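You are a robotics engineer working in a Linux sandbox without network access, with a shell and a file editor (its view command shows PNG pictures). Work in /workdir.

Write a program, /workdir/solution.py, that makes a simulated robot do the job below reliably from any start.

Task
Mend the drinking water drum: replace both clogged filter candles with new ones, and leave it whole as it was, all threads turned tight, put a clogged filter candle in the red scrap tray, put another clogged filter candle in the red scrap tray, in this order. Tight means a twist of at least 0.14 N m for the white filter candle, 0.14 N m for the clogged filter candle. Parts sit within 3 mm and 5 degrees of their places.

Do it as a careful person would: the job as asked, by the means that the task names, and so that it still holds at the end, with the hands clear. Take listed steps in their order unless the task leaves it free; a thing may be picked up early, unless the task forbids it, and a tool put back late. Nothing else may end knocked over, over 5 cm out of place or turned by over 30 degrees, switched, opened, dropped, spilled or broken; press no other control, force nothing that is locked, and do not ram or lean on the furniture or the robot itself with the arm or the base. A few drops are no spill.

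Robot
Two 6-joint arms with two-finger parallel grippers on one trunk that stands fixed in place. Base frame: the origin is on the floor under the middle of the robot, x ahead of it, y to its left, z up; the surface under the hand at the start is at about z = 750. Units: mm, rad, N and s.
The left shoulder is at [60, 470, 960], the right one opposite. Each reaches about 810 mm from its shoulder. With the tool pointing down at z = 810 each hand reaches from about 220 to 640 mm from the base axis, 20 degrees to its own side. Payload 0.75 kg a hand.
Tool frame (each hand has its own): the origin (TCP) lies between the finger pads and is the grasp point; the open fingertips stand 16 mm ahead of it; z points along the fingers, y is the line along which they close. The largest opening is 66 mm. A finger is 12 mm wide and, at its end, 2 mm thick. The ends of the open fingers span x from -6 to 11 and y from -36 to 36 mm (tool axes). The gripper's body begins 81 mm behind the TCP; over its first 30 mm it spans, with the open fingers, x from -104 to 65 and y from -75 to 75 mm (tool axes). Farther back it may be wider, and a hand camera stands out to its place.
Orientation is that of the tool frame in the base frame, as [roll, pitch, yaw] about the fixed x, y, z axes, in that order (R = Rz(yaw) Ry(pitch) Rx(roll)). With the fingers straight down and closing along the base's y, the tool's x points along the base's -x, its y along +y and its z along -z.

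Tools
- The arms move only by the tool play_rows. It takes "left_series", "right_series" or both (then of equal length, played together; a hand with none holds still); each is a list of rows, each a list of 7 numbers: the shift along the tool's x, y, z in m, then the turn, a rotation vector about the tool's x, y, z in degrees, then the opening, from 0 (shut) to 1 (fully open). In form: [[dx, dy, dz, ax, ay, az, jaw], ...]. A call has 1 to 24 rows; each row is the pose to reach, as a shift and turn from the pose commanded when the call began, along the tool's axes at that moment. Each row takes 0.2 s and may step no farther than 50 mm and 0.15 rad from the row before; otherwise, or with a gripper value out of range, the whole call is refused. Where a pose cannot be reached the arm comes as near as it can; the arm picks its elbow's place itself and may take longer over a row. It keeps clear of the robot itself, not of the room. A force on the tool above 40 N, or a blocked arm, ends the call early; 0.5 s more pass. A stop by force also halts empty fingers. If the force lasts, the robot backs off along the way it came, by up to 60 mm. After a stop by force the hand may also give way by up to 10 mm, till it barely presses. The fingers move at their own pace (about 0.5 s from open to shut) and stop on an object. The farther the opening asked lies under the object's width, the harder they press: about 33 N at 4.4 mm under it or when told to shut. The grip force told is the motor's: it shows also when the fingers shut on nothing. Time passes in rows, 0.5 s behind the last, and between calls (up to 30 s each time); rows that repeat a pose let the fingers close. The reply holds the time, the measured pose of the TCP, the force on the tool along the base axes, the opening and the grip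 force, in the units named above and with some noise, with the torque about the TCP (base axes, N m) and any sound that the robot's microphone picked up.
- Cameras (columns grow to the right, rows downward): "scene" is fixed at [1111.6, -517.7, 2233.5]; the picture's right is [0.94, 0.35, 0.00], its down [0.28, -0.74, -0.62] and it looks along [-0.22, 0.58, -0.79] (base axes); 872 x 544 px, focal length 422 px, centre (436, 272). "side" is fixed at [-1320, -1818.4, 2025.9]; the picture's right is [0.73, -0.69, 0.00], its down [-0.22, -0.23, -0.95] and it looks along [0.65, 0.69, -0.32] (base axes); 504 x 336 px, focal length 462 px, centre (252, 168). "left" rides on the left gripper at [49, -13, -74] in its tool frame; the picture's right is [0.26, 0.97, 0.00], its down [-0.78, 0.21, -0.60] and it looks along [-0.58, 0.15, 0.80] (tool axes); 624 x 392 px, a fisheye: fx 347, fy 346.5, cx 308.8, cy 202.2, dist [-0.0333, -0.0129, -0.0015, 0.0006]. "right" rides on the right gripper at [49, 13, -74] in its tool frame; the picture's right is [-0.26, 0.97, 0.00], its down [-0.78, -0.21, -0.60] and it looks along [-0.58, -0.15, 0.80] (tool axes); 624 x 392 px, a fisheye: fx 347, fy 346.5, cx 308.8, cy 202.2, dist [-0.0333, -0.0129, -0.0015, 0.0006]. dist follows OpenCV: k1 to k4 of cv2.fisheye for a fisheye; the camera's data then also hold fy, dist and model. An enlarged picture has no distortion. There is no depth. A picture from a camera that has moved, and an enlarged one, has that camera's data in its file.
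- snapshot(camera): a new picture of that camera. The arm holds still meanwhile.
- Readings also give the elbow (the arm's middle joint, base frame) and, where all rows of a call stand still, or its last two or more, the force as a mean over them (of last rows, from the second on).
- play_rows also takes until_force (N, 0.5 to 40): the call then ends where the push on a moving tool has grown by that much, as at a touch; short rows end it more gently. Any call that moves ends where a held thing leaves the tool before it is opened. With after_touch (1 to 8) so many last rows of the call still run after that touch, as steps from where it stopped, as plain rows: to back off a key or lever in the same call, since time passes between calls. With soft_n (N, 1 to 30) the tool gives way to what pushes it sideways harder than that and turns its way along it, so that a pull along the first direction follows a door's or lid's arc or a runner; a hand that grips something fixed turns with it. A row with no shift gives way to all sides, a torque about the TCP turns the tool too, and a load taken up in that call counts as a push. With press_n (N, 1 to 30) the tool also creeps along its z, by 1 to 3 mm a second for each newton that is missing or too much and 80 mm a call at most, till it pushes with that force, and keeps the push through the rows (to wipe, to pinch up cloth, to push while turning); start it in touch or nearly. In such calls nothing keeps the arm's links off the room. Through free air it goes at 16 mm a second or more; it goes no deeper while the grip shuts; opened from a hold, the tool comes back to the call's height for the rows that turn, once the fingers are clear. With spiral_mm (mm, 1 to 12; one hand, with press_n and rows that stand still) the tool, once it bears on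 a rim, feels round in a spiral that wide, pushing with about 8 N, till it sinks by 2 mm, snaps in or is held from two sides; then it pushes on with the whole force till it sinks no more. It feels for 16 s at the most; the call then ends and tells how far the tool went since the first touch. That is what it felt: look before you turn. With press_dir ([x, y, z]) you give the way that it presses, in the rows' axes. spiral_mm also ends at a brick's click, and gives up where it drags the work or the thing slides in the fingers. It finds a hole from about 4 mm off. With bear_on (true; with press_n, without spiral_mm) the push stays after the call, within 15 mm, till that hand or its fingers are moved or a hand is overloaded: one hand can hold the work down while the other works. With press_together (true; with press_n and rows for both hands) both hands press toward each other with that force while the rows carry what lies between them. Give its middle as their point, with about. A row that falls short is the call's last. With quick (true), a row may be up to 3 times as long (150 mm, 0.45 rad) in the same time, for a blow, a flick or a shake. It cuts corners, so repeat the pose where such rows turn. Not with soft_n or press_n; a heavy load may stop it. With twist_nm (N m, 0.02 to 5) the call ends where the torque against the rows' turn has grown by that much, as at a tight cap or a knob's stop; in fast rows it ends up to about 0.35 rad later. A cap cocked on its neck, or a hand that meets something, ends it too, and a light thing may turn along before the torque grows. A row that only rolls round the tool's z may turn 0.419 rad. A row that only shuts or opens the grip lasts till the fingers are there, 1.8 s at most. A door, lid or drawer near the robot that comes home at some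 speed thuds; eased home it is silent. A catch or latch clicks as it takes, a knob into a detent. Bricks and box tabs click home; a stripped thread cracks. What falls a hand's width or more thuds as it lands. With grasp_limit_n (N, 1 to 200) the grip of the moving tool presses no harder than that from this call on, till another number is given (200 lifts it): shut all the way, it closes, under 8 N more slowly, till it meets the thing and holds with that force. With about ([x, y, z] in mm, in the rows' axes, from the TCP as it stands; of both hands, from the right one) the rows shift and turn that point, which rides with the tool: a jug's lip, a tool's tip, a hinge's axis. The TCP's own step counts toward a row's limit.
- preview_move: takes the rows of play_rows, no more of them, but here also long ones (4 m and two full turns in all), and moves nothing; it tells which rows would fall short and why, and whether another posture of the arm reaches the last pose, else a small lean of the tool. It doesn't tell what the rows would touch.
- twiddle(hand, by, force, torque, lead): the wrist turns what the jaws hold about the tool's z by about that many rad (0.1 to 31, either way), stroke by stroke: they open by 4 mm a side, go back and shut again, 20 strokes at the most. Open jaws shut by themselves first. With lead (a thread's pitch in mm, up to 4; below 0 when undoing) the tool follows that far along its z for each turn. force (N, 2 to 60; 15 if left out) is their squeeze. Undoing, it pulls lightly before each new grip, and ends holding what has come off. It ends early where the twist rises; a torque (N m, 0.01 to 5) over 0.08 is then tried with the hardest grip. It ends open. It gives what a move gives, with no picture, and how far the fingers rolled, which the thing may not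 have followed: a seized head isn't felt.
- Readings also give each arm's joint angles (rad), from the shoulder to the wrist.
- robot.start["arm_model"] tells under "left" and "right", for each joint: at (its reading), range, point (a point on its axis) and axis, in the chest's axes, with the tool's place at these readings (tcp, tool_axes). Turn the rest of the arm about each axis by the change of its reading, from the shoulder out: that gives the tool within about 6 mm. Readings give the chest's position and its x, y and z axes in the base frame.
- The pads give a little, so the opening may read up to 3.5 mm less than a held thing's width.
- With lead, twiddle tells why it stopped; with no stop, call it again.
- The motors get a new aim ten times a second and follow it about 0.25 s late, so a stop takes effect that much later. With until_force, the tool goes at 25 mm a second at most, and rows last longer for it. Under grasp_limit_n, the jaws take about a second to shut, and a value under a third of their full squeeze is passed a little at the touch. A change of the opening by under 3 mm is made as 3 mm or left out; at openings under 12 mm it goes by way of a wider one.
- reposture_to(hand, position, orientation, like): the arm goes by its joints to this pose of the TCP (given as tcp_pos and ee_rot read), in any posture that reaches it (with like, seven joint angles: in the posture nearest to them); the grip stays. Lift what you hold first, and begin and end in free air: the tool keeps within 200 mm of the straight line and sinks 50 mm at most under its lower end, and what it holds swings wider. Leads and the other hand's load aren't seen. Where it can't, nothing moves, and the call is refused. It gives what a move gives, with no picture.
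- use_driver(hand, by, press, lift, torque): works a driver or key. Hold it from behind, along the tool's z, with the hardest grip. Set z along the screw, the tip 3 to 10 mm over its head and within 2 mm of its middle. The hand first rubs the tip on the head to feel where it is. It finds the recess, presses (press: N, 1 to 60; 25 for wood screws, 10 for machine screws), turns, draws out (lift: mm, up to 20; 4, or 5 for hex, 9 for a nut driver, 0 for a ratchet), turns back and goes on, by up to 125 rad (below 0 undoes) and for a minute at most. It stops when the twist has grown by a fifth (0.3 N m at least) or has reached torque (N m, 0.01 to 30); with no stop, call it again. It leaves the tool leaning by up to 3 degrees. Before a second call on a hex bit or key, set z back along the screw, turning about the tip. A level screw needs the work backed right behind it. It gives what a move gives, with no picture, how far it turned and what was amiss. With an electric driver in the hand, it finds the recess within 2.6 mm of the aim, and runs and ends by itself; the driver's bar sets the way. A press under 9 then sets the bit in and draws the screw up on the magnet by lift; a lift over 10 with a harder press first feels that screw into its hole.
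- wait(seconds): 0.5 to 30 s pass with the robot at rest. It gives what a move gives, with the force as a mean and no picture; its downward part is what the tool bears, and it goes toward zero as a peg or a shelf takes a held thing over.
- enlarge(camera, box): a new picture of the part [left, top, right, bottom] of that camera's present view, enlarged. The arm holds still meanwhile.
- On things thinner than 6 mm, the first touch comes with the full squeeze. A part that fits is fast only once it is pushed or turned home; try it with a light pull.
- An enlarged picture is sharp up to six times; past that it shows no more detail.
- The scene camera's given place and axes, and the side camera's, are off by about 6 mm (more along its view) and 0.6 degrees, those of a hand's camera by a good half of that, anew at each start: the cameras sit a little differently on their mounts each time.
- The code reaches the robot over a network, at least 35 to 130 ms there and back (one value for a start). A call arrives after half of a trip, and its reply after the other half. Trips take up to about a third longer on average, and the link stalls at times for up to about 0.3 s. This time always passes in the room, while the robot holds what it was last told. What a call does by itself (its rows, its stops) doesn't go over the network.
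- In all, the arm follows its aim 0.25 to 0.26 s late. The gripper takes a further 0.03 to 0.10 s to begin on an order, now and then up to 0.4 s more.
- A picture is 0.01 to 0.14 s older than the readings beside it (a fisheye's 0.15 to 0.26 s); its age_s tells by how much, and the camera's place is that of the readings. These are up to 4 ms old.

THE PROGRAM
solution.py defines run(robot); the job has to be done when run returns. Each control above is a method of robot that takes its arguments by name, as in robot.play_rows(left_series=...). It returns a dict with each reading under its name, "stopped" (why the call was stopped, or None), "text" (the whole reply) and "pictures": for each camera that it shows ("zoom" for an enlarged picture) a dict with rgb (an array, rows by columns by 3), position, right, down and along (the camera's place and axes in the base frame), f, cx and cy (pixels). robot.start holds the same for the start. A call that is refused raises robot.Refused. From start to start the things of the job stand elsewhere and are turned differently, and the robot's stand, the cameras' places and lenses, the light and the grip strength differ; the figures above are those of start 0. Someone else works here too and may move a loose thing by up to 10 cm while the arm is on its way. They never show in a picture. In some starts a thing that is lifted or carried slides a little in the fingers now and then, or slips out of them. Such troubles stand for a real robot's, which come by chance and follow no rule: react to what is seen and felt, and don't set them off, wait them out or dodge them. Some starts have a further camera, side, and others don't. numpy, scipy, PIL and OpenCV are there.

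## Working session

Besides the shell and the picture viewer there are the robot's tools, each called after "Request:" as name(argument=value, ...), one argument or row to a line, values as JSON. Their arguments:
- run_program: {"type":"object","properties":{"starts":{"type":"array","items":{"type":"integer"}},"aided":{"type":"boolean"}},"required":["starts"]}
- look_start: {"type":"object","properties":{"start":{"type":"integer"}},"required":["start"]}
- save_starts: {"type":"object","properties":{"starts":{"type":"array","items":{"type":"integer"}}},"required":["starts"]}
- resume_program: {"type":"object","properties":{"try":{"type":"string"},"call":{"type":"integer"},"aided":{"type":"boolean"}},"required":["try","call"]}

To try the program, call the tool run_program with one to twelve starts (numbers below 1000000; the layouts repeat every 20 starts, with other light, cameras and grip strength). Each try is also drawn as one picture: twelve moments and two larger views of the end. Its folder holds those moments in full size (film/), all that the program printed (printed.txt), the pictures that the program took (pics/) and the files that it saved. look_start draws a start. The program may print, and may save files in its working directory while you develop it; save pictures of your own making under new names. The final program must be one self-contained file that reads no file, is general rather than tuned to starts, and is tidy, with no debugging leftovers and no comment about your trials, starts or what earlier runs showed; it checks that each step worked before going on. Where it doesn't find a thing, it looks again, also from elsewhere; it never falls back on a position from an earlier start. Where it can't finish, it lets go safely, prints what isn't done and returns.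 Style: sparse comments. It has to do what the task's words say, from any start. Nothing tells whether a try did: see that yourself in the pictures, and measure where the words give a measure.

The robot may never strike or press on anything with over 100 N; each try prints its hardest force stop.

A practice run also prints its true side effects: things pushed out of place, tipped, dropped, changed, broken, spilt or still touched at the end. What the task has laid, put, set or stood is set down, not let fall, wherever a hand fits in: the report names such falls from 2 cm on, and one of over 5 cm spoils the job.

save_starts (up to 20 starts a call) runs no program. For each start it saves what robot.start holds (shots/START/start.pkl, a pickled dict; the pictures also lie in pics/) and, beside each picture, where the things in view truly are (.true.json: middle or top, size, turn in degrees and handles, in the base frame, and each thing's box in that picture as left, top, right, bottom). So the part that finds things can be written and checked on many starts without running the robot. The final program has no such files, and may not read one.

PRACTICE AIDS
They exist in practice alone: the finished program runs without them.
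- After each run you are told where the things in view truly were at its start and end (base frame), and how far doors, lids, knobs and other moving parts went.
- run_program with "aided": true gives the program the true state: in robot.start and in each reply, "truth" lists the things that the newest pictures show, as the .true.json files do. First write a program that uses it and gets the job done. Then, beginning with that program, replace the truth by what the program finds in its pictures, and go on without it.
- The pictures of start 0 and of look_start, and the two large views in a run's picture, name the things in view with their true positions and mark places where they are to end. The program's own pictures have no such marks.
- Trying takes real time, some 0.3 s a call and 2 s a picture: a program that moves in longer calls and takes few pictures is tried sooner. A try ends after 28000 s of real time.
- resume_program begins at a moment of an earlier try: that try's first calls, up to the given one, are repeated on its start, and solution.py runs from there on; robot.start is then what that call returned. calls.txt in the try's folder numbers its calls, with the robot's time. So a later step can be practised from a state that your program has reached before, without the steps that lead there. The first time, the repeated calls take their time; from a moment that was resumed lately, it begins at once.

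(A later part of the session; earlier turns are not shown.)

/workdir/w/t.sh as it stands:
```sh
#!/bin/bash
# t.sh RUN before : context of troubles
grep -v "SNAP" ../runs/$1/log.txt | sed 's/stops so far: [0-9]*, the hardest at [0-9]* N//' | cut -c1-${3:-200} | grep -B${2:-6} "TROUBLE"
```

Request:
run_program(
  starts=[25,22,59,50,40,41,43,44,46,47,48,49],
  aided=true,
)

```text
start 25: the program ran to its end; ended at 1270 s after 706 calls; force stops 0; side effects: none; picture: runs/016_start25/film.png
truly, at the start (base frame, mm): drum lid middle [480.0, 350.0, 930.0], turned -90.0 degrees; white filter candle middle [385.0, -95.0, 826.0], turned -90.0 degrees; white filter candle middle [385.0, -185.0, 826.0], turned -90.0 degrees; scrap top [523.0, -135.0, 763.0], turned -90.0 degrees; red scrap tray middle [523.0, -135.0, 786.0], turned -90.0 degrees; filter drum middle [480.0, 350.0, 838.0], turned -90.0 degrees
truly, at the end (base frame, mm): drum lid middle [475.0, 360.0, 930.0], turned -89.0 degrees; white filter candle middle [474.0, 410.0, 849.0], turned 89.0 degrees; white filter candle middle [475.0, 310.0, 849.0], turned 12.0 degrees; clogged filter candle middle [534.0, -182.0, 788.0], turned -111.0 degrees; clogged filter candle middle [532.0, -92.0, 787.0], turned -87.0 degrees; scrap top [526.0, -134.0, 763.0], turned -90.0 degrees
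Done.

start 22: the program ran to its end; ended at 930 s after 465 calls; force stops 0; side effects: none; picture: runs/016_start22/film.png
truly, at the start (base frame, mm): drum lid middle [530.0, 250.0, 930.0], turned -90.0 degrees; white filter candle middle [435.0, -195.0, 826.0], turned -90.0 degrees; white filter candle middle [435.0, -285.0, 826.0], turned -90.0 degrees; scrap top [573.0, -235.0, 763.0], turned -90.0 degrees; red scrap tray middle [573.0, -235.0, 786.0], turned -90.0 degrees
truly, at the end (base frame, mm): drum lid middle [705.0, 434.0, 780.0], turned -95.0 degrees; white filter candle middle [435.0, -195.0, 826.0], turned -90.0 degrees; white filter candle middle [519.0, 193.0, 849.0], turned 44.0 degrees; clogged filter candle middle [525.0, 293.0, 856.0], turned 105.0 degrees; clogged filter candle middle [460.0, 13.0, 783.0], turned 150.0 degrees; scrap top [573.0, -235.0, 763.0], turned -90.0 degrees
Trouble: the clogged candle slipped out of the left hand.
Trouble: the clogged candle cannot be found.
Trouble: neither hand can take the clogged candle.
Trouble: neither hand can take the clogged candle.
Trouble: neither hand can take the clogged candle.
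Trouble: neither hand can take the clogged candle.
Not done: lay it aside; screw a new candle tight into the near socket; put the lid back; put a clogged candle in the tray; put the other one in the tray; take the hands clear

start 59: the program ran to its end; ended at 1271 s after 706 calls; force stops 0; side effects: none; picture: runs/016_start59/film.png
truly, at the start (base frame, mm): drum lid middle [530.0, 350.0, 930.0], turned -90.0 degrees; white filter candle middle [435.0, -95.0, 826.0], turned -90.0 degrees; white filter candle middle [435.0, -185.0, 826.0], turned -90.0 degrees; scrap top [573.0, -135.0, 763.0], turned -90.0 degrees; filter drum middle [530.0, 350.0, 838.0], turned -90.0 degrees; red scrap tray middle [573.0, -135.0, 786.0], turned -90.0 degrees
truly, at the end (base frame, mm): drum lid middle [489.0, 336.0, 930.0], turned -89.0 degrees; white filter candle middle [487.0, 384.0, 849.0], turned 97.0 degrees; white filter candle middle [489.0, 284.0, 849.0], turned 73.0 degrees; clogged filter candle middle [586.0, -189.0, 787.0], turned -109.0 degrees; clogged filter candle middle [590.0, -111.0, 787.0], turned -86.0 degrees; scrap top [582.0, -150.0, 763.0], turned -88.0 degrees
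Trouble: the lid does not sit in the drum.
Done.

start 50: the program ran to its end; ended at 1485 s after 856 calls; force stops 1, the hardest at 40 N; side effects: none; picture: runs/016_start50/film.png
truly, at the start (base frame, mm): drum lid middle [530.0, 150.0, 930.0], turned -90.0 degrees; white filter candle middle [435.0, -295.0, 826.0], turned -90.0 degrees; white filter candle middle [435.0, -385.0, 826.0], turned -90.0 degrees; scrap top [573.0, -335.0, 763.0], turned -90.0 degrees; red scrap tray middle [573.0, -335.0, 786.0], turned -90.0 degrees
truly, at the end (base frame, mm): drum lid middle [538.0, 157.0, 930.0], turned -86.0 degrees; white filter candle middle [538.0, 207.0, 849.0], turned 31.0 degrees; white filter candle middle [538.0, 107.0, 849.0], turned 14.0 degrees; clogged filter candle middle [577.0, -300.0, 787.0], turned 98.0 degrees; clogged filter candle middle [586.0, -386.0, 787.0], turned 81.0 degrees; scrap top [575.0, -339.0, 763.0], turned -89.0 degrees
Trouble: the left hand has no proper grip.
Done.

start 40: the program ran to its end; ended at 1175 s after 667 calls; force stops 0; side effects: none; picture: runs/016_start40/film.png
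truly, at the start (base frame, mm): drum lid middle [430.0, 250.0, 930.0], turned -90.0 degrees; white filter candle middle [335.0, -195.0, 826.0], turned -90.0 degrees; white filter candle middle [335.0, -285.0, 826.0], turned -90.0 degrees; scrap top [473.0, -235.0, 763.0], turned -90.0 degrees; red scrap tray middle [473.0, -235.0, 786.0], turned -90.0 degrees; filter drum middle [430.0, 250.0, 838.0], turned -90.0 degrees; filter board middle [565.0, 50.0, 762.0], turned -90.0 degrees
truly, at the end (base frame, mm): drum lid middle [413.0, 242.0, 930.0], turned -88.0 degrees; white filter candle middle [412.0, 294.0, 849.0], turned 145.0 degrees; white filter candle middle [415.0, 194.0, 849.0], turned 6.0 degrees; clogged filter candle middle [472.0, -193.0, 787.0], turned 98.0 degrees; clogged filter candle middle [474.0, -272.0, 787.0], turned -82.0 degrees; scrap top [473.0, -235.0, 763.0], turned -90.0 degrees
Done.

start 41: the program ran to its end; ended at 1240 s after 666 calls; force stops 1, the hardest at 40 N; side effects: none; picture: runs/016_start41/film.png
truly, at the start (base frame, mm): drum lid middle [430.0, 150.0, 930.0], turned -90.0 degrees; white filter candle middle [335.0, -295.0, 826.0], turned -90.0 degrees; white filter candle middle [335.0, -385.0, 826.0], turned -90.0 degrees; scrap top [473.0, -335.0, 763.0], turned -90.0 degrees; filter drum middle [430.0, 150.0, 838.0], turned -90.0 degrees; red scrap tray middle [473.0, -335.0, 786.0], turned -90.0 degrees; filter board middle [565.0, -50.0, 762.0], turned -90.0 degrees
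truly, at the end (base frame, mm): drum lid middle [414.0, 144.0, 930.0], turned -90.0 degrees; white filter candle middle [415.0, 196.0, 849.0], turned 61.0 degrees; white filter candle middle [412.0, 96.0, 849.0], turned -1.0 degrees; clogged filter candle middle [477.0, -381.0, 787.0], turned 91.0 degrees; clogged filter candle middle [474.0, -292.0, 787.0], turned -99.0 degrees; scrap top [475.0, -334.0, 763.0], turned -90.0 degrees
Done.

start 43: the program ran to its end; ended at 1196 s after 652 calls; force stops 0; side effects: none; picture: runs/016_start43/film.png
truly, at the start (base frame, mm): drum lid middle [430.0, 150.0, 930.0], turned -90.0 degrees; white filter candle middle [335.0, -295.0, 826.0], turned -90.0 degrees; white filter candle middle [335.0, -385.0, 826.0], turned -90.0 degrees; scrap top [473.0, -335.0, 763.0], turned -90.0 degrees; red scrap tray middle [473.0, -335.0, 786.0], turned -90.0 degrees
truly, at the end (base frame, mm): drum lid middle [424.0, 146.0, 930.0], turned -87.0 degrees; white filter candle middle [422.0, 198.0, 849.0], turned 57.0 degrees; white filter candle middle [424.0, 98.0, 849.0], turned 26.0 degrees; clogged filter candle middle [477.0, -290.0, 788.0], turned 98.0 degrees; clogged filter candle middle [474.0, -371.0, 787.0], turned -99.0 degrees; scrap top [474.0, -334.0, 763.0], turned -90.0 degrees
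Done.

start 44: the program ran to its end; ended at 1242 s after 699 calls; force stops 0; side effects: none; picture: runs/016_start44/film.png
truly, at the start (base frame, mm): drum lid middle [430.0, 250.0, 930.0], turned -90.0 degrees; white filter candle middle [335.0, -195.0, 826.0], turned -90.0 degrees; white filter candle middle [335.0, -285.0, 826.0], turned -90.0 degrees; scrap top [473.0, -235.0, 763.0], turned -90.0 degrees; filter drum middle [430.0, 250.0, 838.0], turned -90.0 degrees; red scrap tray middle [473.0, -235.0, 786.0], turned -90.0 degrees; filter board middle [565.0, 50.0, 762.0], turned -90.0 degrees
truly, at the end (base frame, mm): drum lid middle [423.0, 275.0, 930.0], turned -81.0 degrees; white filter candle middle [423.0, 324.0, 849.0], turned 146.0 degrees; white filter candle middle [424.0, 224.0, 849.0], turned 4.0 degrees; clogged filter candle middle [476.0, -200.0, 787.0], turned 98.0 degrees; clogged filter candle middle [473.0, -284.0, 787.0], turned 80.0 degrees; scrap top [475.0, -234.0, 763.0], turned -90.0 degrees
Done.

start 46: the program ran to its end; ended at 1231 s after 703 calls; force stops 0; side effects: none; picture: runs/016_start46/film.png
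truly, at the start (base frame, mm): drum lid middle [430.0, 200.0, 930.0], turned -90.0 degrees; white filter candle middle [335.0, -245.0, 826.0], turned -90.0 degrees; white filter candle middle [335.0, -335.0, 826.0], turned -90.0 degrees; scrap top [473.0, -285.0, 763.0], turned -90.0 degrees; filter drum middle [430.0, 200.0, 838.0], turned -90.0 degrees; red scrap tray middle [473.0, -285.0, 786.0], turned -90.0 degrees
truly, at the end (base frame, mm): drum lid middle [428.0, 208.0, 930.0], turned -89.0 degrees; white filter candle middle [427.0, 160.0, 849.0], turned -2.0 degrees; clogged filter candle middle [473.0, -239.0, 787.0], turned 97.0 degrees; clogged filter candle middle [477.0, -328.0, 787.0], turned 80.0 degrees; scrap top [475.0, -284.0, 763.0], turned -90.0 degrees
Done.

start 47: the program ran to its end; ended at 1185 s after 662 calls; force stops 0; side effects: none; picture: runs/016_start47/film.png
truly, at the start (base frame, mm): drum lid middle [430.0, 350.0, 930.0], turned -90.0 degrees; white filter candle middle [335.0, -95.0, 826.0], turned -90.0 degrees; white filter candle middle [335.0, -185.0, 826.0], turned -90.0 degrees; scrap top [473.0, -135.0, 763.0], turned -90.0 degrees; filter drum middle [430.0, 350.0, 838.0], turned -90.0 degrees; red scrap tray middle [473.0, -135.0, 786.0], turned -90.0 degrees; filter board middle [565.0, 150.0, 762.0], turned -90.0 degrees
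truly, at the end (base frame, mm): drum lid middle [423.0, 361.0, 930.0], turned -91.0 degrees; white filter candle middle [422.0, 411.0, 849.0], turned 85.0 degrees; white filter candle middle [421.0, 311.0, 849.0], turned 20.0 degrees; clogged filter candle middle [474.0, -182.0, 787.0], turned -111.0 degrees; clogged filter candle middle [484.0, -92.0, 787.0], turned 86.0 degrees; scrap top [473.0, -135.0, 763.0], turned -90.0 degrees
Trouble: the lid was not seen at its place.
Done.

start 48: the program ran to its end; ended at 1116 s after 620 calls; force stops 0; side effects: none; picture: runs/016_start48/film.png
truly, at the start (base frame, mm): drum lid middle [480.0, 350.0, 930.0], turned -90.0 degrees; white filter candle middle [385.0, -95.0, 826.0], turned -90.0 degrees; white filter candle middle [385.0, -185.0, 826.0], turned -90.0 degrees; scrap top [523.0, -135.0, 763.0], turned -90.0 degrees; filter drum middle [480.0, 350.0, 838.0], turned -90.0 degrees; red scrap tray middle [523.0, -135.0, 786.0], turned -90.0 degrees; filter board middle [615.0, 150.0, 762.0], turned -90.0 degrees
truly, at the end (base frame, mm): drum lid middle [480.0, 345.0, 930.0], turned -91.0 degrees; white filter candle middle [478.0, 294.0, 849.0], turned 22.0 degrees; clogged filter candle middle [533.0, -176.0, 787.0], turned 88.0 degrees; clogged filter candle middle [531.0, -91.0, 787.0], turned 110.0 degrees; scrap top [524.0, -135.0, 763.0], turned -90.0 degrees
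Done.

start 49: the program ran to its end; ended at 1121 s after 597 calls; force stops 0; side effects: none; picture: runs/016_start49/film.png
truly, at the start (base frame, mm): drum lid middle [430.0, 250.0, 930.0], turned -90.0 degrees; white filter candle middle [335.0, -195.0, 826.0], turned -90.0 degrees; white filter candle middle [335.0, -285.0, 826.0], turned -90.0 degrees; scrap top [473.0, -235.0, 763.0], turned -90.0 degrees; filter drum middle [430.0, 250.0, 838.0], turned -90.0 degrees; red scrap tray middle [473.0, -235.0, 786.0], turned -90.0 degrees; filter board middle [565.0, 50.0, 762.0], turned -90.0 degrees
truly, at the end (base frame, mm): drum lid middle [423.0, 261.0, 930.0], turned -88.0 degrees; white filter candle middle [422.0, 312.0, 849.0], turned 134.0 degrees; clogged filter candle middle [476.0, -197.0, 787.0], turned 98.0 degrees; clogged filter candle middle [472.0, -275.0, 787.0], turned -88.0 degrees; scrap top [476.0, -234.0, 763.0], turned -90.0 degrees
Done.
```

```bash
cd /workdir/w; echo ==22; ./t.sh 016_start22 14 230 | head -40;  echo ==50; ./t.sh 016_start50 14 230; echo ==47; ./t.sh 016_start47 12 230
```

```text
==22
#422 t789.0 close_on.move l 2 [525.7, 292.2, 892.4] q [ 0.39  0.56  1.31 -0.06  1.26 -2.94] F [-12.9, 5.4, -0.3] tw 0.02 w 65.9
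#423 t790.0 close_on.move l 2 [532.0, 291.4, 901.7] q [ 0.39  0.56  1.28 -0.06  1.27 -2.94] F [-4.0, 1.3, -8.3] tw 0.07 w 65.9
#424 t791.0 close_on.move l 2 [529.1, 288.3, 901.4] q [ 0.39  0.56  1.29 -0.07  1.27 -2.93] F [20.3, -8.1, -0.5] tw -0.02 w 65.9
#425 t792.0 close_on.move l 2 [524.2, 289.7, 894.3] q [ 0.39  0.56  1.31 -0.06  1.26 -2.95] F [4.7, -2.4, 4.7] tw 0.01 w 65.9
#426 t793.0 close_on.move l 2 [525.2, 290.9, 894.5] q [ 0.39  0.56  1.31 -0.05  1.26 -2.96] F [-15.4, 5.4, -1.9] tw -0.05 w 65.9
#427 t794.2 close_on.grip l 2 [525.1, 290.4, 894.5] q [ 0.39  0.56  1.31 -0.05  1.26 -2.96] F [-12.7, 2.9, 0.8] tw 0.01 w 46.1
#428 t795.2 turn.press l 2 [525.2, 290.5, 894.3] q [ 0.39  0.56  1.31 -0.05  1.26 -2.96] F [16.1, -8.0, 16.6] tw -0.01 w 46.1
#429 t798.2 turn.roll l 12 [526.0, 290.9, 894.6] q [ 0.38  0.56  1.31 -0.04  1.25  1.93] F [-1.1, -0.3, 11.0] tw 0.01 w 46.1
     turn True undone 28.41
#430 t799.7 take_out.move l 4 [527.0, 291.5, 905.8] q [ 0.38  0.55  1.28 -0.05  1.29  1.94] F [-1.8, 1.0, -10.7] tw 0.03 w 46.1
#431 t800.7 take_out.move l 2 [526.5, 291.0, 911.5] q [ 0.38  0.54  1.28 -0.04  1.3   1.9 ] F [18.6, -7.5, -3.3] tw -0.03 w 46.1
     track drum 0.87/83 [518.6 240.1 838.8] tilt 0.2 yaw 87.6 err [-3.4 -2.9  0.8] moved [0.2 1.6 0.8] 
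     plan [0.37 0.51 0.89 0.01 1.74 1.97] [521. 290. 888.] [-0.   -0.01 -1.  ]
#433 t803.2 take_out.move l 10 [525.7, 292.1, 968.5] q [ 0.38  0.5   1.17 -0.04  1.46  1.89] F [-9.7, 4.0, -3.5] tw -0.02 w 0.0 stopped in row 4 (left hand): the held thing left the tool; the commanded pose is now the measured one
!! TROUBLE the clogged candle slipped out of the left hand ['take_out', 'move', 'follow', 'play', 'ended', 'check_loads']
--
     find clogged1 None
#450 t860.8 park.go l 13 [343.7, 395.0, 1279.6] q [ 0.29 -0.46  1.41 -0.05  1.48 -0.09] F [-0.5, -2.9, -7.7] tw -0.01 w 57.6
     plan [ 0.95  0.97  0.56 -0.02  0.86 -1.58] [479. 110. 942.] [ 0.41  0.54 -0.74]
#451 t866.4 look_at.go r 24 [491.2, 104.8, 960.6] q [ 0.93  0.96  0.55  0.    0.87 -1.52] F [-14.7, -20.9, -2.3] tw 0.11 w 57.6
#452 t867.8 look_at.go r 4 [484.4, 117.9, 944.0] q [ 0.94  1.    0.51  0.01  0.84 -1.58] F [-16.9, -22.8, -1.5] tw -0.06 w 57.6
     find clogged1 None
     plan [1.   0.37 1.23 0.04 1.01 1.24] [ 357.    8. 1039.] [ 0.24  0.45 -0.86]
#454 t879.4 look_at.go r 24 [393.2, 51.0, 998.1] q [0.99 0.56 1.05 0.06 0.95 0.47] F [12.9, 19.0, 1.6] tw -0.03 w 57.6
#455 t882.5 look_at.go r 12 [353.9, 13.6, 1021.3] q [1.   0.39 1.25 0.09 0.99 1.25] F [10.4, 17.6, 2.4] tw -0.11 w 57.6
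     find clogged1 None
     plan [ 0.94  0.7   0.82  0.37  1.27 -1.11] [359.  59. 992.] [-0.08  0.48 -0.88]
#457 t894.2 look_at.go r 24 [362.5, 61.6, 1002.8] q [ 0.94  0.67  0.85  0.38  1.23 -0.97] F [-13.6, -18.9, -5.0] tw -0.01 w 57.6
#458 t895.8 look_at.go r 5 [362.4, 64.9, 1000.9] q [ 0.94  0.69  0.82  0.39  1.25 -1.1 ] F [-14.3, -17.8, -4.9] tw -0.03 w 57.6
     find clogged1 None
!! TROUBLE the clogged candle cannot be found ['lay_aside', 'fetch', 'seek']
== lay_aside ['clogged1'] try 1 t895.8
#460 t904.4 park.go r 22 [340.1, -381.4, 1287.9] q [ 0.29 -0.46  1.39  0.03  1.48  0.02] F [6.7, 3.3, 8.0] tw -0.0 w 57.6
     plan [0.21 0.46 1.07 0.32 1.73 0.58] [ 500.  314. 1024.] [-0.18 -0.28 -0.94]
#461 t909.0 look_at.go l 19 [502.4, 310.3, 1021.1] q [0.23 0.46 1.07 0.27 1.71 0.53] F [-22.1, 4.9, -9.4] tw 0.06 w 57.6
     find clogged1 None
     plan [0.32 0.52 0.95 0.24 1.72 1.11] [ 510.  274. 1025.] [-0.13 -0.21 -0.97]
#463 t918.2 look_at.go l 9 [514.9, 273.3, 1020.3] q [0.34 0.53 0.95 0.17 1.7  1.05] F [-19.9, 7.9, -8.4] tw 0.04 w 57.6
     find clogged1 0.58/71 [522.6 288.8 848.9] tilt 1.2 err [-2.4 -4.2 -7.1]
     track clogged1 0.62/72 [521.9 288.1 853.2] tilt 0.4 err [-3.1 -4.9 -2.8] moved [-0.8 -0.8  4.3] 
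==50
#221 t500.3 hand_over.go r 2 [444.5, -85.3, 865.5] q [0.71 0.7  1.18 0.21 1.18 2.12] F [-9.4, -8.6, 0.6] tw -0.03 w 44.2
#222 t501.3 hand_over.press r 2 [444.0, -85.2, 864.7] q [0.72 0.7  1.18 0.21 1.18 2.12] F [-5.7, -5.3, -1.0] tw -0.02 w 44.2
     track new0 0.86/146 [447.6 -92.6 859.7] tilt 45.0 err [3.6 1.4 2.7] moved [-0.   0.1 -0.1] 
     plan [ 0.74  0.6   1.28  0.76  0.8  -1.15] [446. -64. 888.] [ 0.05 -0.71 -0.71]
#224 t503.0 close_on.grip l 2 [328.4, 393.5, 1285.6] q [ 0.28 -0.48  1.39  0.    1.53  0.01] F [4.2, -0.3, 11.0] tw 0.02 w 65.8
#225 t508.2 close_on.go l 22 [432.7, -17.0, 944.6] q [ 0.76  0.6   1.27  0.74  0.81 -1.14] F [-13.5, 12.8, 0.9] tw 0.07 w 65.8
     track new0 0.61/90 [447.3 -91.5 857.1] tilt 45.5 err [3.3 2.5 0.1] moved [-0.3  1.3 -2.1] 
#227 t509.7 close_on.move l 2 [437.9, -11.5, 939.5] q [ 0.74  0.6   1.29  0.79  0.8  -1.19] F [3.2, -4.2, 4.9] tw 0.06 w 65.8
#228 t511.0 close_on.move l 3 [440.0, -26.7, 909.8] q [ 0.76  0.69  1.23  0.75  0.78 -1.12] F [-12.5, 14.1, 2.2] tw 0.09 w 65.8
#229 t512.0 close_on.move l 2 [440.9, -31.0, 913.9] q [ 0.76  0.69  1.22  0.78  0.78 -1.16] F [-11.7, 12.3, 2.4] tw 0.04 w 65.8
     track new0 0.67/122 [446.9 -91.9 856.8] tilt 45.6 err [ 2.9  2.1 -0.2] moved [-0.2 -0.3  0.7] 
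#231 t514.5 close_on.move l 6 [440.2, -59.8, 884.2] q [ 0.8   0.81  1.1   0.76  0.76 -1.1 ] F [-15.3, 18.2, 3.2] tw -0.07 w 65.7
#232 t515.5 close_on.move l 2 [442.6, -62.7, 882.8] q [ 0.8   0.82  1.08  0.77  0.75 -1.1 ] F [-16.4, 20.1, 3.6] tw 0.02 w 65.8
#233 t521.3 close_on.grip l 2 [441.2, -64.7, 881.4] q [ 0.81  0.82  1.08  0.76  0.76 -1.1 ] F [-12.2, 15.5, 2.4] tw 0.03 w 56.7
!! TROUBLE the left hand has no proper grip ['fit', 'put_in', 'fetch', 'hand_over', 'close_on']
==47
== close_drum [] try 0 t1011.1
     plan [ 0.29  0.2   1.23 -0.    1.96 -0.26] [ 412.  367. 1090.] [-0.23  0.07 -0.97]
#570 t1020.0 look_at.go l 21 [415.4, 360.4, 1086.6] q [ 0.3   0.21  1.23 -0.01  1.94 -0.29] F [-16.4, 5.7, -10.5] tw -0.06 w 57.8
     find drum 0.70/315 [418.7 365.7 838.3] tilt 0.8 yaw 91.0 err [-2.3  4.7  0.3]
     track drum 0.70/314 [418.7 365.5 838.3] tilt 0.4 yaw 90.6 err [-2.3  4.5  0.3] moved [-0.   0.3  0.3] 
     plan [-0.08  0.44  1.65  0.    0.63 -0.  ] [415. 365. 954.] [ 0.41  0.04 -0.91]
#572 t1028.4 close_on.grip l 2 [415.8, 359.9, 1087.2] q [ 0.31  0.21  1.22 -0.01  1.94 -0.29] F [-2.0, 1.1, -1.2] tw 0.03 w 65.7
#573 t1032.5 close_on.go l 17 [592.4, 511.0, 932.3] q [-0.07  0.33  1.66 -0.01  0.6  -0.01] F [3.4, -0.6, 5.7] tw -0.06 w 65.7
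#574 t1034.1 close_on.go l 5 [585.5, 512.8, 874.7] q [-0.08  0.44  1.65 -0.01  0.61 -0.04] F [-13.7, -1.1, 1.6] tw -0.04 w 65.7
     track lid 0.85/149 [616.6 518.5 781.5] tilt 0.6 err [-1.4  0.5  1.5] moved [0.6 1.4 1.3] 
#576 t1035.7 close_on.move l 4 [602.7, 513.0, 836.4] q [-0.08  0.56  1.6   0.    0.55 -0.05] F [-15.6, -1.4, 3.8] tw 0.06 w 65.7
     track lid 0.38/161 [620.2 502.3 785.6] tilt 7.8 err [-25.8  18.3   5.6] moved [  4.5 -17.4   5.5] UNSURE
!! TROUBLE the lid was not seen at its place ['close_drum', 'carry_lid', 'close_on', 'see']
```

```bash
cd /workdir/w; awk '/== close_drum/{f=1} /== scrap/{f=0} f' ../runs/016_start59/log.txt | sed 's/whit\[[^ ]*//g; s/clog\[[^ ]*//g; s/red\[[^ ]*//; s/filt\[[^ ]*//' | cut -c1-190
```

```text
== close_drum [] try 0 t1031.9
     plan [ 0.24  0.26  1.15 -0.    1.72 -0.26] [ 479.  368. 1082.] [ 0.01 -0.   -1.  ]
#565 t1039.7 look_at.go l 18 [469.3, 372.5, 1086.2] q [ 0.21  0.25  1.15  0.05  1.78 -0.21] F [-2.1, 0.4, -9.3] tw 0.05 w 57.1
#566 SNAP l seek.look_at drum[718,514,780]y-89t0     DRUM[520,360,838]y-90t0
     find drum 0.68/321 [527.8 354.5 838.5] tilt 0.7 yaw 88.8 err [ 7.8 -5.5  0.5]
     track drum 0.68/321 [527.8 354.6 838.5] tilt 0.5 yaw 88.9 err [ 7.8 -5.4  0.5] moved [-0.1 -0.1  0.5] 
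     plan [ 0.34  0.5   1.15 -0.    1.49  2.91] [527. 305. 890.] [ 0. -0. -1.]
#567 t1047.3 close_on.grip l 2 [469.6, 372.0, 1088.7] q [ 0.21  0.25  1.15  0.05  1.78 -0.21] F [11.5, -2.1, 3.5] tw 0.05 w 66.0
#568 t1053.0 close_on.go l 24 [502.4, 336.6, 1019.8] q [0.27 0.4  1.16 0.05 1.63 1.66] F [-2.2, 0.6, 4.0] tw 0.0 w 66.0
#569 t1056.9 close_on.go l 17 [519.1, 311.7, 969.8] q [0.31 0.49 1.17 0.05 1.52 2.96] F [2.4, -0.5, 5.7] tw 0.01 w 66.0
#570 SNAP l close_on.see drum[718,514,780]y-89t0     DRUM[520,360,838]y-90t0 
     track drum 0.76/353 [527.5 357.4 838.2] tilt 0.3 yaw 89.1 err [ 7.5 -2.6  0.2] moved [-0.7  2.5  0.2] 
#571 t1058.8 close_on.move l 4 [518.0, 314.9, 936.2] q [0.3  0.51 1.25 0.07 1.42 2.93] F [3.4, -1.2, 5.7] tw 0.02 w 66.0
#572 SNAP l close_on.see drum[718,514,780]y-89t0     DRUM[520,360,838]y-90t0 
     track drum 0.81/315 [526.9 358.5 838.5] tilt 0.4 yaw 90.1 err [ 6.9 -1.5  0.5] moved [-0.9  0.4  0.5] 
#573 t1060.9 close_on.move l 6 [516.3, 315.0, 890.0] q [0.31 0.55 1.35 0.05 1.29 2.98] F [3.9, -0.9, 6.1] tw 0.06 w 66.0
#574 t1061.9 close_on.move l 2 [516.9, 315.2, 889.5] q [0.31 0.55 1.35 0.04 1.29 2.96] F [-16.7, 5.6, -1.3] tw -0.01 w 66.0
#575 t1062.9 close_on.move l 2 [517.2, 314.2, 891.0] q [0.31 0.55 1.35 0.04 1.29 2.96] F [-17.5, 5.3, -1.7] tw 0.01 w 66.0
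#576 t1064.6 close_on.grip l 2 [517.6, 314.6, 891.0] q [0.31 0.55 1.35 0.05 1.29 2.96] F [-5.2, 1.6, 2.8] tw -0.05 w 45.4
#577 t1065.5 snug.press l 2 [517.4, 315.1, 891.1] q [0.31 0.54 1.35 0.05 1.28 2.95] F [19.6, -7.0, 26.8] tw 0.08 w 45.4
#578 t1066.3 snug.roll l 1 [517.4, 315.1, 891.1] q [0.31 0.54 1.35 0.05 1.28 2.95] F [9.7, -4.3, 24.0] tw -0.47 w 45.4
#579 t1067.1 snug.roll l 1 [517.4, 315.1, 891.1] q [0.31 0.54 1.35 0.05 1.28 2.95] F [7.9, -5.1, 23.4] tw -0.46 w 45.4
     snug True undone 0.45
#580 t1067.8 fit.roll l 1 [517.4, 315.1, 891.1] q [0.31 0.54 1.35 0.05 1.28 2.95] F [1.0, -0.7, 21.0] tw 0.01 w 45.4
#581 t1068.8 release.press l 2 [517.3, 314.9, 890.8] q [0.31 0.55 1.35 0.05 1.28 2.95] F [16.0, -7.1, 1.6] tw -0.05 w 45.4
#582 t1070.0 release.grip l 2 [516.3, 316.0, 890.4] q [0.3  0.54 1.35 0.05 1.29 2.95] F [11.5, -4.4, -0.4] tw -0.04 w 57.4
#583 t1072.2 release.move l 8 [516.9, 316.2, 958.2] q [0.3  0.49 1.21 0.05 1.49 2.95] F [-1.3, -0.6, -9.1] tw -0.07 w 57.4
#584 SNAP l fit.see drum[718,514,780]y-89t0     DRUM[519,360,838]y-90t0 
     track drum 0.80/317 [526.4 358.2 838.5] tilt 0.2 yaw 89.9 err [ 7.4 -1.8  0.5] moved [-0.3 -0.2  0.5] 
#585 SNAP l close_drum.fit drum[718,514,780]y-89t0     DRUM[519,360,838]y-90t0 
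     track new0 0.73/102 [526.5 308.2 849.3] tilt 0.5 err [ 7.5 -1.8  0.3] moved [ 0.2  0.  -0.1] 
     gauge [0.6 0. ]
     plan [-0.06  0.71  1.24  0.    0.63 -0.  ] [521. 358. 954.] [ 0.53  0.04 -0.85]
#586 t1074.2 close_on.grip l 2 [516.6, 315.9, 959.9] q [0.3  0.49 1.21 0.05 1.49 2.95] F [-2.5, 0.6, -7.8] tw -0.01 w 65.5
#587 t1080.4 close_on.go l 24 [643.1, 443.6, 985.0] q [0.03 0.47 1.24 0.06 0.93 0.92] F [22.5, -0.6, 2.8] tw -0.02 w 65.5
#588 t1083.6 close_on.go l 13 [678.4, 518.6, 1015.1] q [-0.09  0.46  1.25  0.07  0.67  0.01] F [15.6, 1.3, -0.1] tw 0.05 w 65.5
#589 t1085.9 close_on.go l 8 [676.5, 515.1, 862.9] q [-0.08  0.71  1.25  0.05  0.67  0.05] F [-16.6, -0.7, 1.2] tw -0.07 w 65.5
#590 SNAP l close_on.see drum[718,514,780]y-89t0    DRUM[519,360,838]y-90t0  chai[730,651,459]y-4t0
     track lid 0.90/154 [728.7 509.  779.4] tilt 0.0 err [10.7 -5.  -0.6] moved [-0.   1.6 -0.8] 
#591 t1087.5 close_on.move l 4 [693.3, 517.2, 828.8] q [-0.09  0.83  1.15  0.06  0.66  0.02] F [-17.7, -2.8, 3.2] tw 0.1 w 65.5
#592 t1088.5 close_on.move l 2 [696.2, 518.8, 830.1] q [-0.09  0.83  1.13  0.06  0.66  0.04] F [-21.4, -3.3, 0.7] tw 0.13 w 65.5
#593 SNAP l close_on.see drum[718,514,780]y-89t0    DRUM[519,360,838]y-90t0  chai[730,651,459]y-4t0
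     track lid 0.88/166 [729.1 507.8 779.2] tilt 0.3 err [11.1 -6.2 -0.8] moved [ 0.3 -1.1 -1. ] 
#594 t1090.4 close_on.move l 5 [714.6, 516.6, 797.8] q [-0.08  0.96  0.99  0.04  0.68  0.06] F [-25.3, -1.4, 2.8] tw -0.07 w 65.5
#595 t1092.1 close_on.grip l 2 [715.1, 516.5, 798.1] q [-0.08  0.96  0.99  0.03  0.68  0.07] F [-13.3, 0.2, 4.4] tw 0.07 w 31.0
#596 t1095.5 carry_lid.move l 14 [715.1, 512.2, 965.0] q [-0.08  0.85  0.62  0.04  1.19  0.04] F [-19.8, -2.0, -8.6] tw -0.02 w 31.0
#597 SNAP l carry_lid.see drum[716,510,947]y-90t1    DRUM[519,360,838]y-90t0 
     track lid 0.84/125 [728.5 506.3 945.9] tilt 1.2 err [12.5 -3.7 -1.1] moved [ 0.5 -1.  -1.2] 
#598 t1098.7 carry_lid.move l 12 [510.5, 367.4, 981.7] q [ 0.31  0.1   1.79 -0.27  0.81  0.64] F [16.7, -3.3, -2.4] tw -0.02 w 31.0
#599 SNAP l carry_lid.see drum[516,360,966]y-88t2    DRUM[488,334,838]y-89t0 
     track lid 0.81/125 [525.3 357.2 965.4] tilt 1.4 err [ 9.3 -2.8 -0.6] moved [ 0.6  0.1 -0.1] 
#600 t1100.2 lower.move l 3 [510.4, 368.9, 968.7] q [ 0.3   0.12  1.81 -0.26  0.79  0.61] F [0.8, -0.3, 4.6] tw 0.0 w 31.0
#601 t1101.1 lower.move l 2 [514.2, 368.1, 964.9] q [ 0.3   0.14  1.8  -0.25  0.79  0.61] F [-14.3, 3.1, -2.9] tw 0.04 w 31.0
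#602 t1102.1 lower.move l 2 [512.5, 370.7, 961.9] q [ 0.29  0.14  1.8  -0.27  0.78  0.61] F [1.9, -1.4, 5.1] tw -0.05 w 31.0
#603 t1103.1 lower.move l 2 [511.6, 368.2, 961.2] q [ 0.3   0.14  1.81 -0.26  0.79  0.62] F [-2.2, 2.0, 0.7] tw 0.06 w 31.0
#604 t1104.9 lower.move l 6 [515.7, 369.2, 954.8] q [ 0.3   0.15  1.83 -0.28  0.73  0.65] F [1.1, -1.4, 14.4] tw -0.0 w 31.0
#605 SNAP l lid_lean.see drum[520,361,938]y-88t0    DRUM[488,334,838]y-89t0 
     track lid 0.83/125 [529.8 356.6 938. ] tilt 0.3 err [ 9.8 -4.4  0. ] moved [-0.7  0.   0. ] 
     lean [ 0.3 -0. ]
!! TROUBLE the lid does not sit in the drum ['close_drum']
#606 t1106.2 recover.move l 3 [516.5, 367.4, 969.5] q [ 0.29  0.14  1.78 -0.24  0.79  0.6 ] F [0.1, 0.6, -11.5] tw 0.09 w 31.0
== close_drum [] try 1 t1106.2
     plan [ 0.32  0.13  1.75 -0.29  0.78  0.57] [724. 505. 803.] [ 0.52  0.04 -0.85]
#607 t1107.6 carry_lid.move l 2 [516.2, 367.5, 980.1] q [ 0.29  0.12  1.76 -0.23  0.82  0.59] F [0.4, -0.4, -10.9] tw 0.06 w 31.0
#608 SNAP l carry_lid.see drum[521,360,964]y-89t1    DRUM[488,334,838]y-89t0 
     track lid 0.82/126 [530.8 357.3 963.6] tilt 0.9 err [ 9.8 -2.7 -0.4] moved [-0.  0. -0.] 
#609 t1110.6 carry_lid.move l 11 [719.9, 516.2, 983.7] q [-0.08  0.85  0.58  0.04  1.19  0.05] F [-6.6, -1.3, -0.6] tw 0.02 w 31.0
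#610 SNAP l carry_lid.see drum[723,514,968]y-90t2    DRUM[488,334,838]y-89t0 
     track lid 0.89/124 [734.9 508.4 966.7] tilt 1.4 err [11.9 -5.6 -1.3] moved [-0.1  0.  -0. ] 
#611 t1114.0 lower.move l 13 [711.4, 517.0, 814.2] q [-0.08  0.93  1.    0.02  0.71  0.09] F [2.8, 0.7, 3.4] tw -0.03 w 31.0
#612 t1115.0 lower.move l 2 [711.3, 516.0, 808.4] q [-0.07  0.94  0.98  0.01  0.73  0.1 ] F [-27.3, -1.4, 0.3] tw -0.04 w 31.0
#613 t1116.0 lower.move l 2 [714.4, 515.1, 812.1] q [-0.07  0.94  0.97  0.02  0.73  0.07] F [-9.5, 0.1, -6.4] tw 0.02 w 31.0
#614 t1117.6 lower.move l 5 [716.2, 514.5, 799.3] q [-0.07  0.96  0.99  0.03  0.68  0.07] F [5.7, 0.3, 4.6] tw 0.04 w 31.0
#615 t1118.6 release.press l 2 [716.5, 514.7, 798.9] q [-0.07  0.96  0.99  0.03  0.67  0.07] F [17.8, 1.9, -0.7] tw -0.03 w 31.0
#616 t1119.7 release.grip l 2 [716.2, 514.8, 798.8] q [-0.07  0.96  0.99  0.03  0.67  0.07] F [16.9, 1.3, -1.4] tw -0.07 w 57.0
#617 t1122.1 release.move l 9 [681.0, 513.1, 859.8] q [-0.07  0.72  1.24  0.02  0.64  0.09] F [22.3, 1.8, -6.3] tw -0.04 w 57.0
#618 SNAP l open_drum.see drum[720,510,780]y-89t0    DRUM[488,334,838]y-89t0  chai[730,651,459]y-4t0
     track lid 0.89/154 [731.  504.2 778.9] tilt 0.1 err [11.  -5.8 -1.1] moved [ 2.2 -2.1 -1.3] 
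     plan [ 0.29  0.28  1.12 -0.    1.73  0.3 ] [ 478.  344. 1082.] [ 0.01  0.   -1.  ]
#619 t1127.2 look_at.go l 6 [686.1, 513.4, 934.3] q [-0.07  0.6   1.24  0.01  0.65  0.09] F [13.4, 2.0, -4.1] tw -0.07 w 57.0
#620 t1130.9 look_at.go l 15 [464.1, 347.7, 1083.2] q [0.27 0.26 1.15 0.06 1.78 0.34] F [2.2, 0.4, -6.7] tw 0.01 w 57.0
#621 SNAP l seek.look_at drum[720,510,780]y-89t0     DRUM[488,334,838]y-89t0
     find drum 0.64/315 [496.6 332.9 837.9] tilt 0.6 yaw 89.8 err [ 8.6 -1.1 -0.1]
     track drum 0.64/314 [496.6 333.  837.9] tilt 0.3 yaw 90.1 err [ 8.6 -1.  -0.1] moved [-0.1 -0.2 -0.1] 
     plan [-0.05  0.65  1.44  0.    0.35 -0.  ] [491. 333. 953.] [ 0.64  0.04 -0.77]
#622 t1141.7 close_on.grip l 2 [463.3, 346.9, 1087.3] q [0.27 0.26 1.14 0.06 1.78 0.34] F [2.7, 0.2, -4.5] tw -0.02 w 66.0
#623 t1145.9 close_on.go l 17 [677.5, 513.6, 938.4] q [-0.08  0.51  1.45  0.05  0.39  0.03] F [3.7, -0.7, 5.2] tw 0.05 w 66.0
#624 t1147.7 close_on.go l 6 [665.3, 517.4, 853.0] q [-0.09  0.65  1.45  0.05  0.4   0.02] F [1.4, 0.0, 4.4] tw -0.08 w 66.0
#625 SNAP l close_on.see drum[720,510,780]y-89t0    DRUM[488,334,838]y-89t0  chai[730,651,459]y-4t0
     track lid 0.90/152 [731.4 503.3 779.1] tilt 0.8 err [11.4 -6.7 -0.9] moved [ 0.4 -1.1 -1.1] 
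#626 t1149.3 close_on.move l 4 [693.7, 513.0, 823.0] q [-0.08  0.78  1.31  0.09  0.4  -0.01] F [-17.5, -1.8, 4.1] tw 0.09 w 66.0
#627 SNAP l close_on.see drum[720,510,780]y-89t0    DRUM[488,334,838]y-89t0  chai[730,651,459]y-4t0
     track lid 0.90/175 [731.8 505.  779.6] tilt 0.6 err [11.8 -5.  -0.4] moved [ 0.4  1.7 -0.6] 
#628 t1151.0 close_on.move l 5 [718.1, 519.5, 799.9] q [-0.09  0.91  1.15  0.09  0.43  0.02] F [-22.9, -3.0, 4.3] tw 0.04 w 66.0
#629 t1152.0 close_on.move l 2 [717.8, 520.6, 799.2] q [-0.09  0.91  1.15  0.07  0.43  0.03] F [15.8, 1.3, -3.2] tw -0.01 w 66.0
#630 t1153.0 close_on.move l 2 [716.5, 520.0, 797.1] q [-0.09  0.91  1.16  0.08  0.41  0.  ] F [19.3, 2.7, -3.7] tw 0.11 w 66.0
#631 t1154.0 close_on.move l 2 [717.0, 519.0, 797.8] q [-0.09  0.91  1.16  0.09  0.42 -0.  ] F [-7.7, -0.1, -4.1] tw 0.03 w 66.0
#632 t1155.7 close_on.grip l 2 [717.0, 518.7, 798.5] q [-0.09  0.91  1.16  0.1   0.43 -0.01] F [-5.5, -0.7, 0.1] tw 0.14 w 31.0
#633 t1159.1 carry_lid.move l 14 [715.9, 517.8, 966.4] q [-0.09  0.71  0.93  0.06  0.87  0.04] F [-1.8, 0.4, -10.7] tw -0.03 w 31.0
#634 SNAP l carry_lid.see drum[718,513,949]y-89t1    DRUM[488,334,838]y-89t0 
     track lid 0.71/133 [730.1 506.9 947.3] tilt 0.9 err [12.1 -6.1 -1.7] moved [-0.1 -0.  -1. ] 
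#635 t1162.7 carry_lid.move l 13 [482.5, 347.2, 986.8] q [ 0.42 -0.02  1.97 -0.5   0.67  0.91] F [14.1, -3.9, -3.0] tw -0.11 w 31.0
#636 SNAP l carry_lid.see drum[486,335,971]y-88t0    DRUM[488,334,838]y-89t0 
     track lid 0.65/134 [495.7 333.4 970.5] tilt 0.2 err [ 9.7 -1.6 -0.5] moved [-0.1 -0.  -0.1] 
#637 t1164.4 lower.move l 3 [484.3, 348.0, 963.0] q [ 0.41  0.02  2.02 -0.56  0.6   0.97] F [1.3, -1.4, 5.6] tw -0.1 w 31.0
#638 t1165.4 lower.move l 2 [484.0, 349.7, 961.6] q [ 0.41  0.02  2.02 -0.57  0.6   0.99] F [0.0, -2.1, 5.1] tw -0.1 w 31.0
#639 t1166.4 lower.move l 2 [487.6, 347.2, 965.5] q [ 0.41  0.03  2.   -0.54  0.6   0.95] F [-13.2, 4.0, -3.0] tw 0.07 w 31.0
#640 t1167.3 lower.move l 2 [485.0, 347.9, 962.1] q [ 0.41  0.03  2.02 -0.56  0.6   0.98] F [2.0, -0.4, 3.3] tw 0.09 w 31.0
#641 t1168.3 lower.move l 2 [484.1, 348.8, 960.6] q [ 0.41  0.03  2.02 -0.57  0.6   0.96] F [1.4, 0.4, 2.8] tw 0.02 w 31.0
#642 t1169.3 lower.move l 2 [482.6, 347.5, 958.9] q [ 0.42  0.03  2.02 -0.55  0.6   0.95] F [-0.9, 0.5, 2.6] tw 0.05 w 31.0
#643 t1171.1 lower.move l 6 [485.5, 349.1, 947.5] q [ 0.41  0.05  2.05 -0.62  0.55  1.04] F [0.9, -4.4, 10.0] tw -0.08 w 31.0
#644 SNAP l lid_lean.see drum[489,335,930]y-89t0    DRUM[488,334,838]y-89t0 
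     track lid 0.63/134 [497.8 332.5 930.7] tilt 0.1 err [ 8.8 -2.5  0.7] moved [-0.2 -0.1  0. ] 
     lean [ 0.1 -0.1]
#645 t1172.6 release.press l 2 [486.0, 349.8, 947.5] q [ 0.41  0.05  2.05 -0.62  0.55  1.04] F [-2.7, 0.3, -6.6] tw 0.18 w 31.0
#646 t1173.8 release.grip l 2 [486.5, 350.4, 948.1] q [ 0.41  0.05  2.05 -0.63  0.55  1.06] F [0.3, 0.8, -3.8] tw -0.09 w 57.0
#647 t1176.2 release.move l 9 [439.6, 344.3, 1003.0] q [ 0.49 -0.16  2.09 -0.55  0.72  0.98] F [12.3, -5.9, -0.5] tw 0.03 w 57.0
#648 SNAP l lid_lean.see drum[489,336,930]y-89t0     DRUM[488,334,838]y-89t0
     track lid 0.79/155 [498.5 334.5 931.3] tilt 0.3 err [ 9.5 -1.5  1.3] moved [0.6 1.8 1.1] 
     lean [-0.1  0.3]
#649 t1180.1 park.go l 15 [328.1, 380.8, 1273.1] q [ 0.27 -0.47  1.41  0.07  1.54  0.01] F [1.4, -2.8, -7.6] tw -0.05 w 57.0
```

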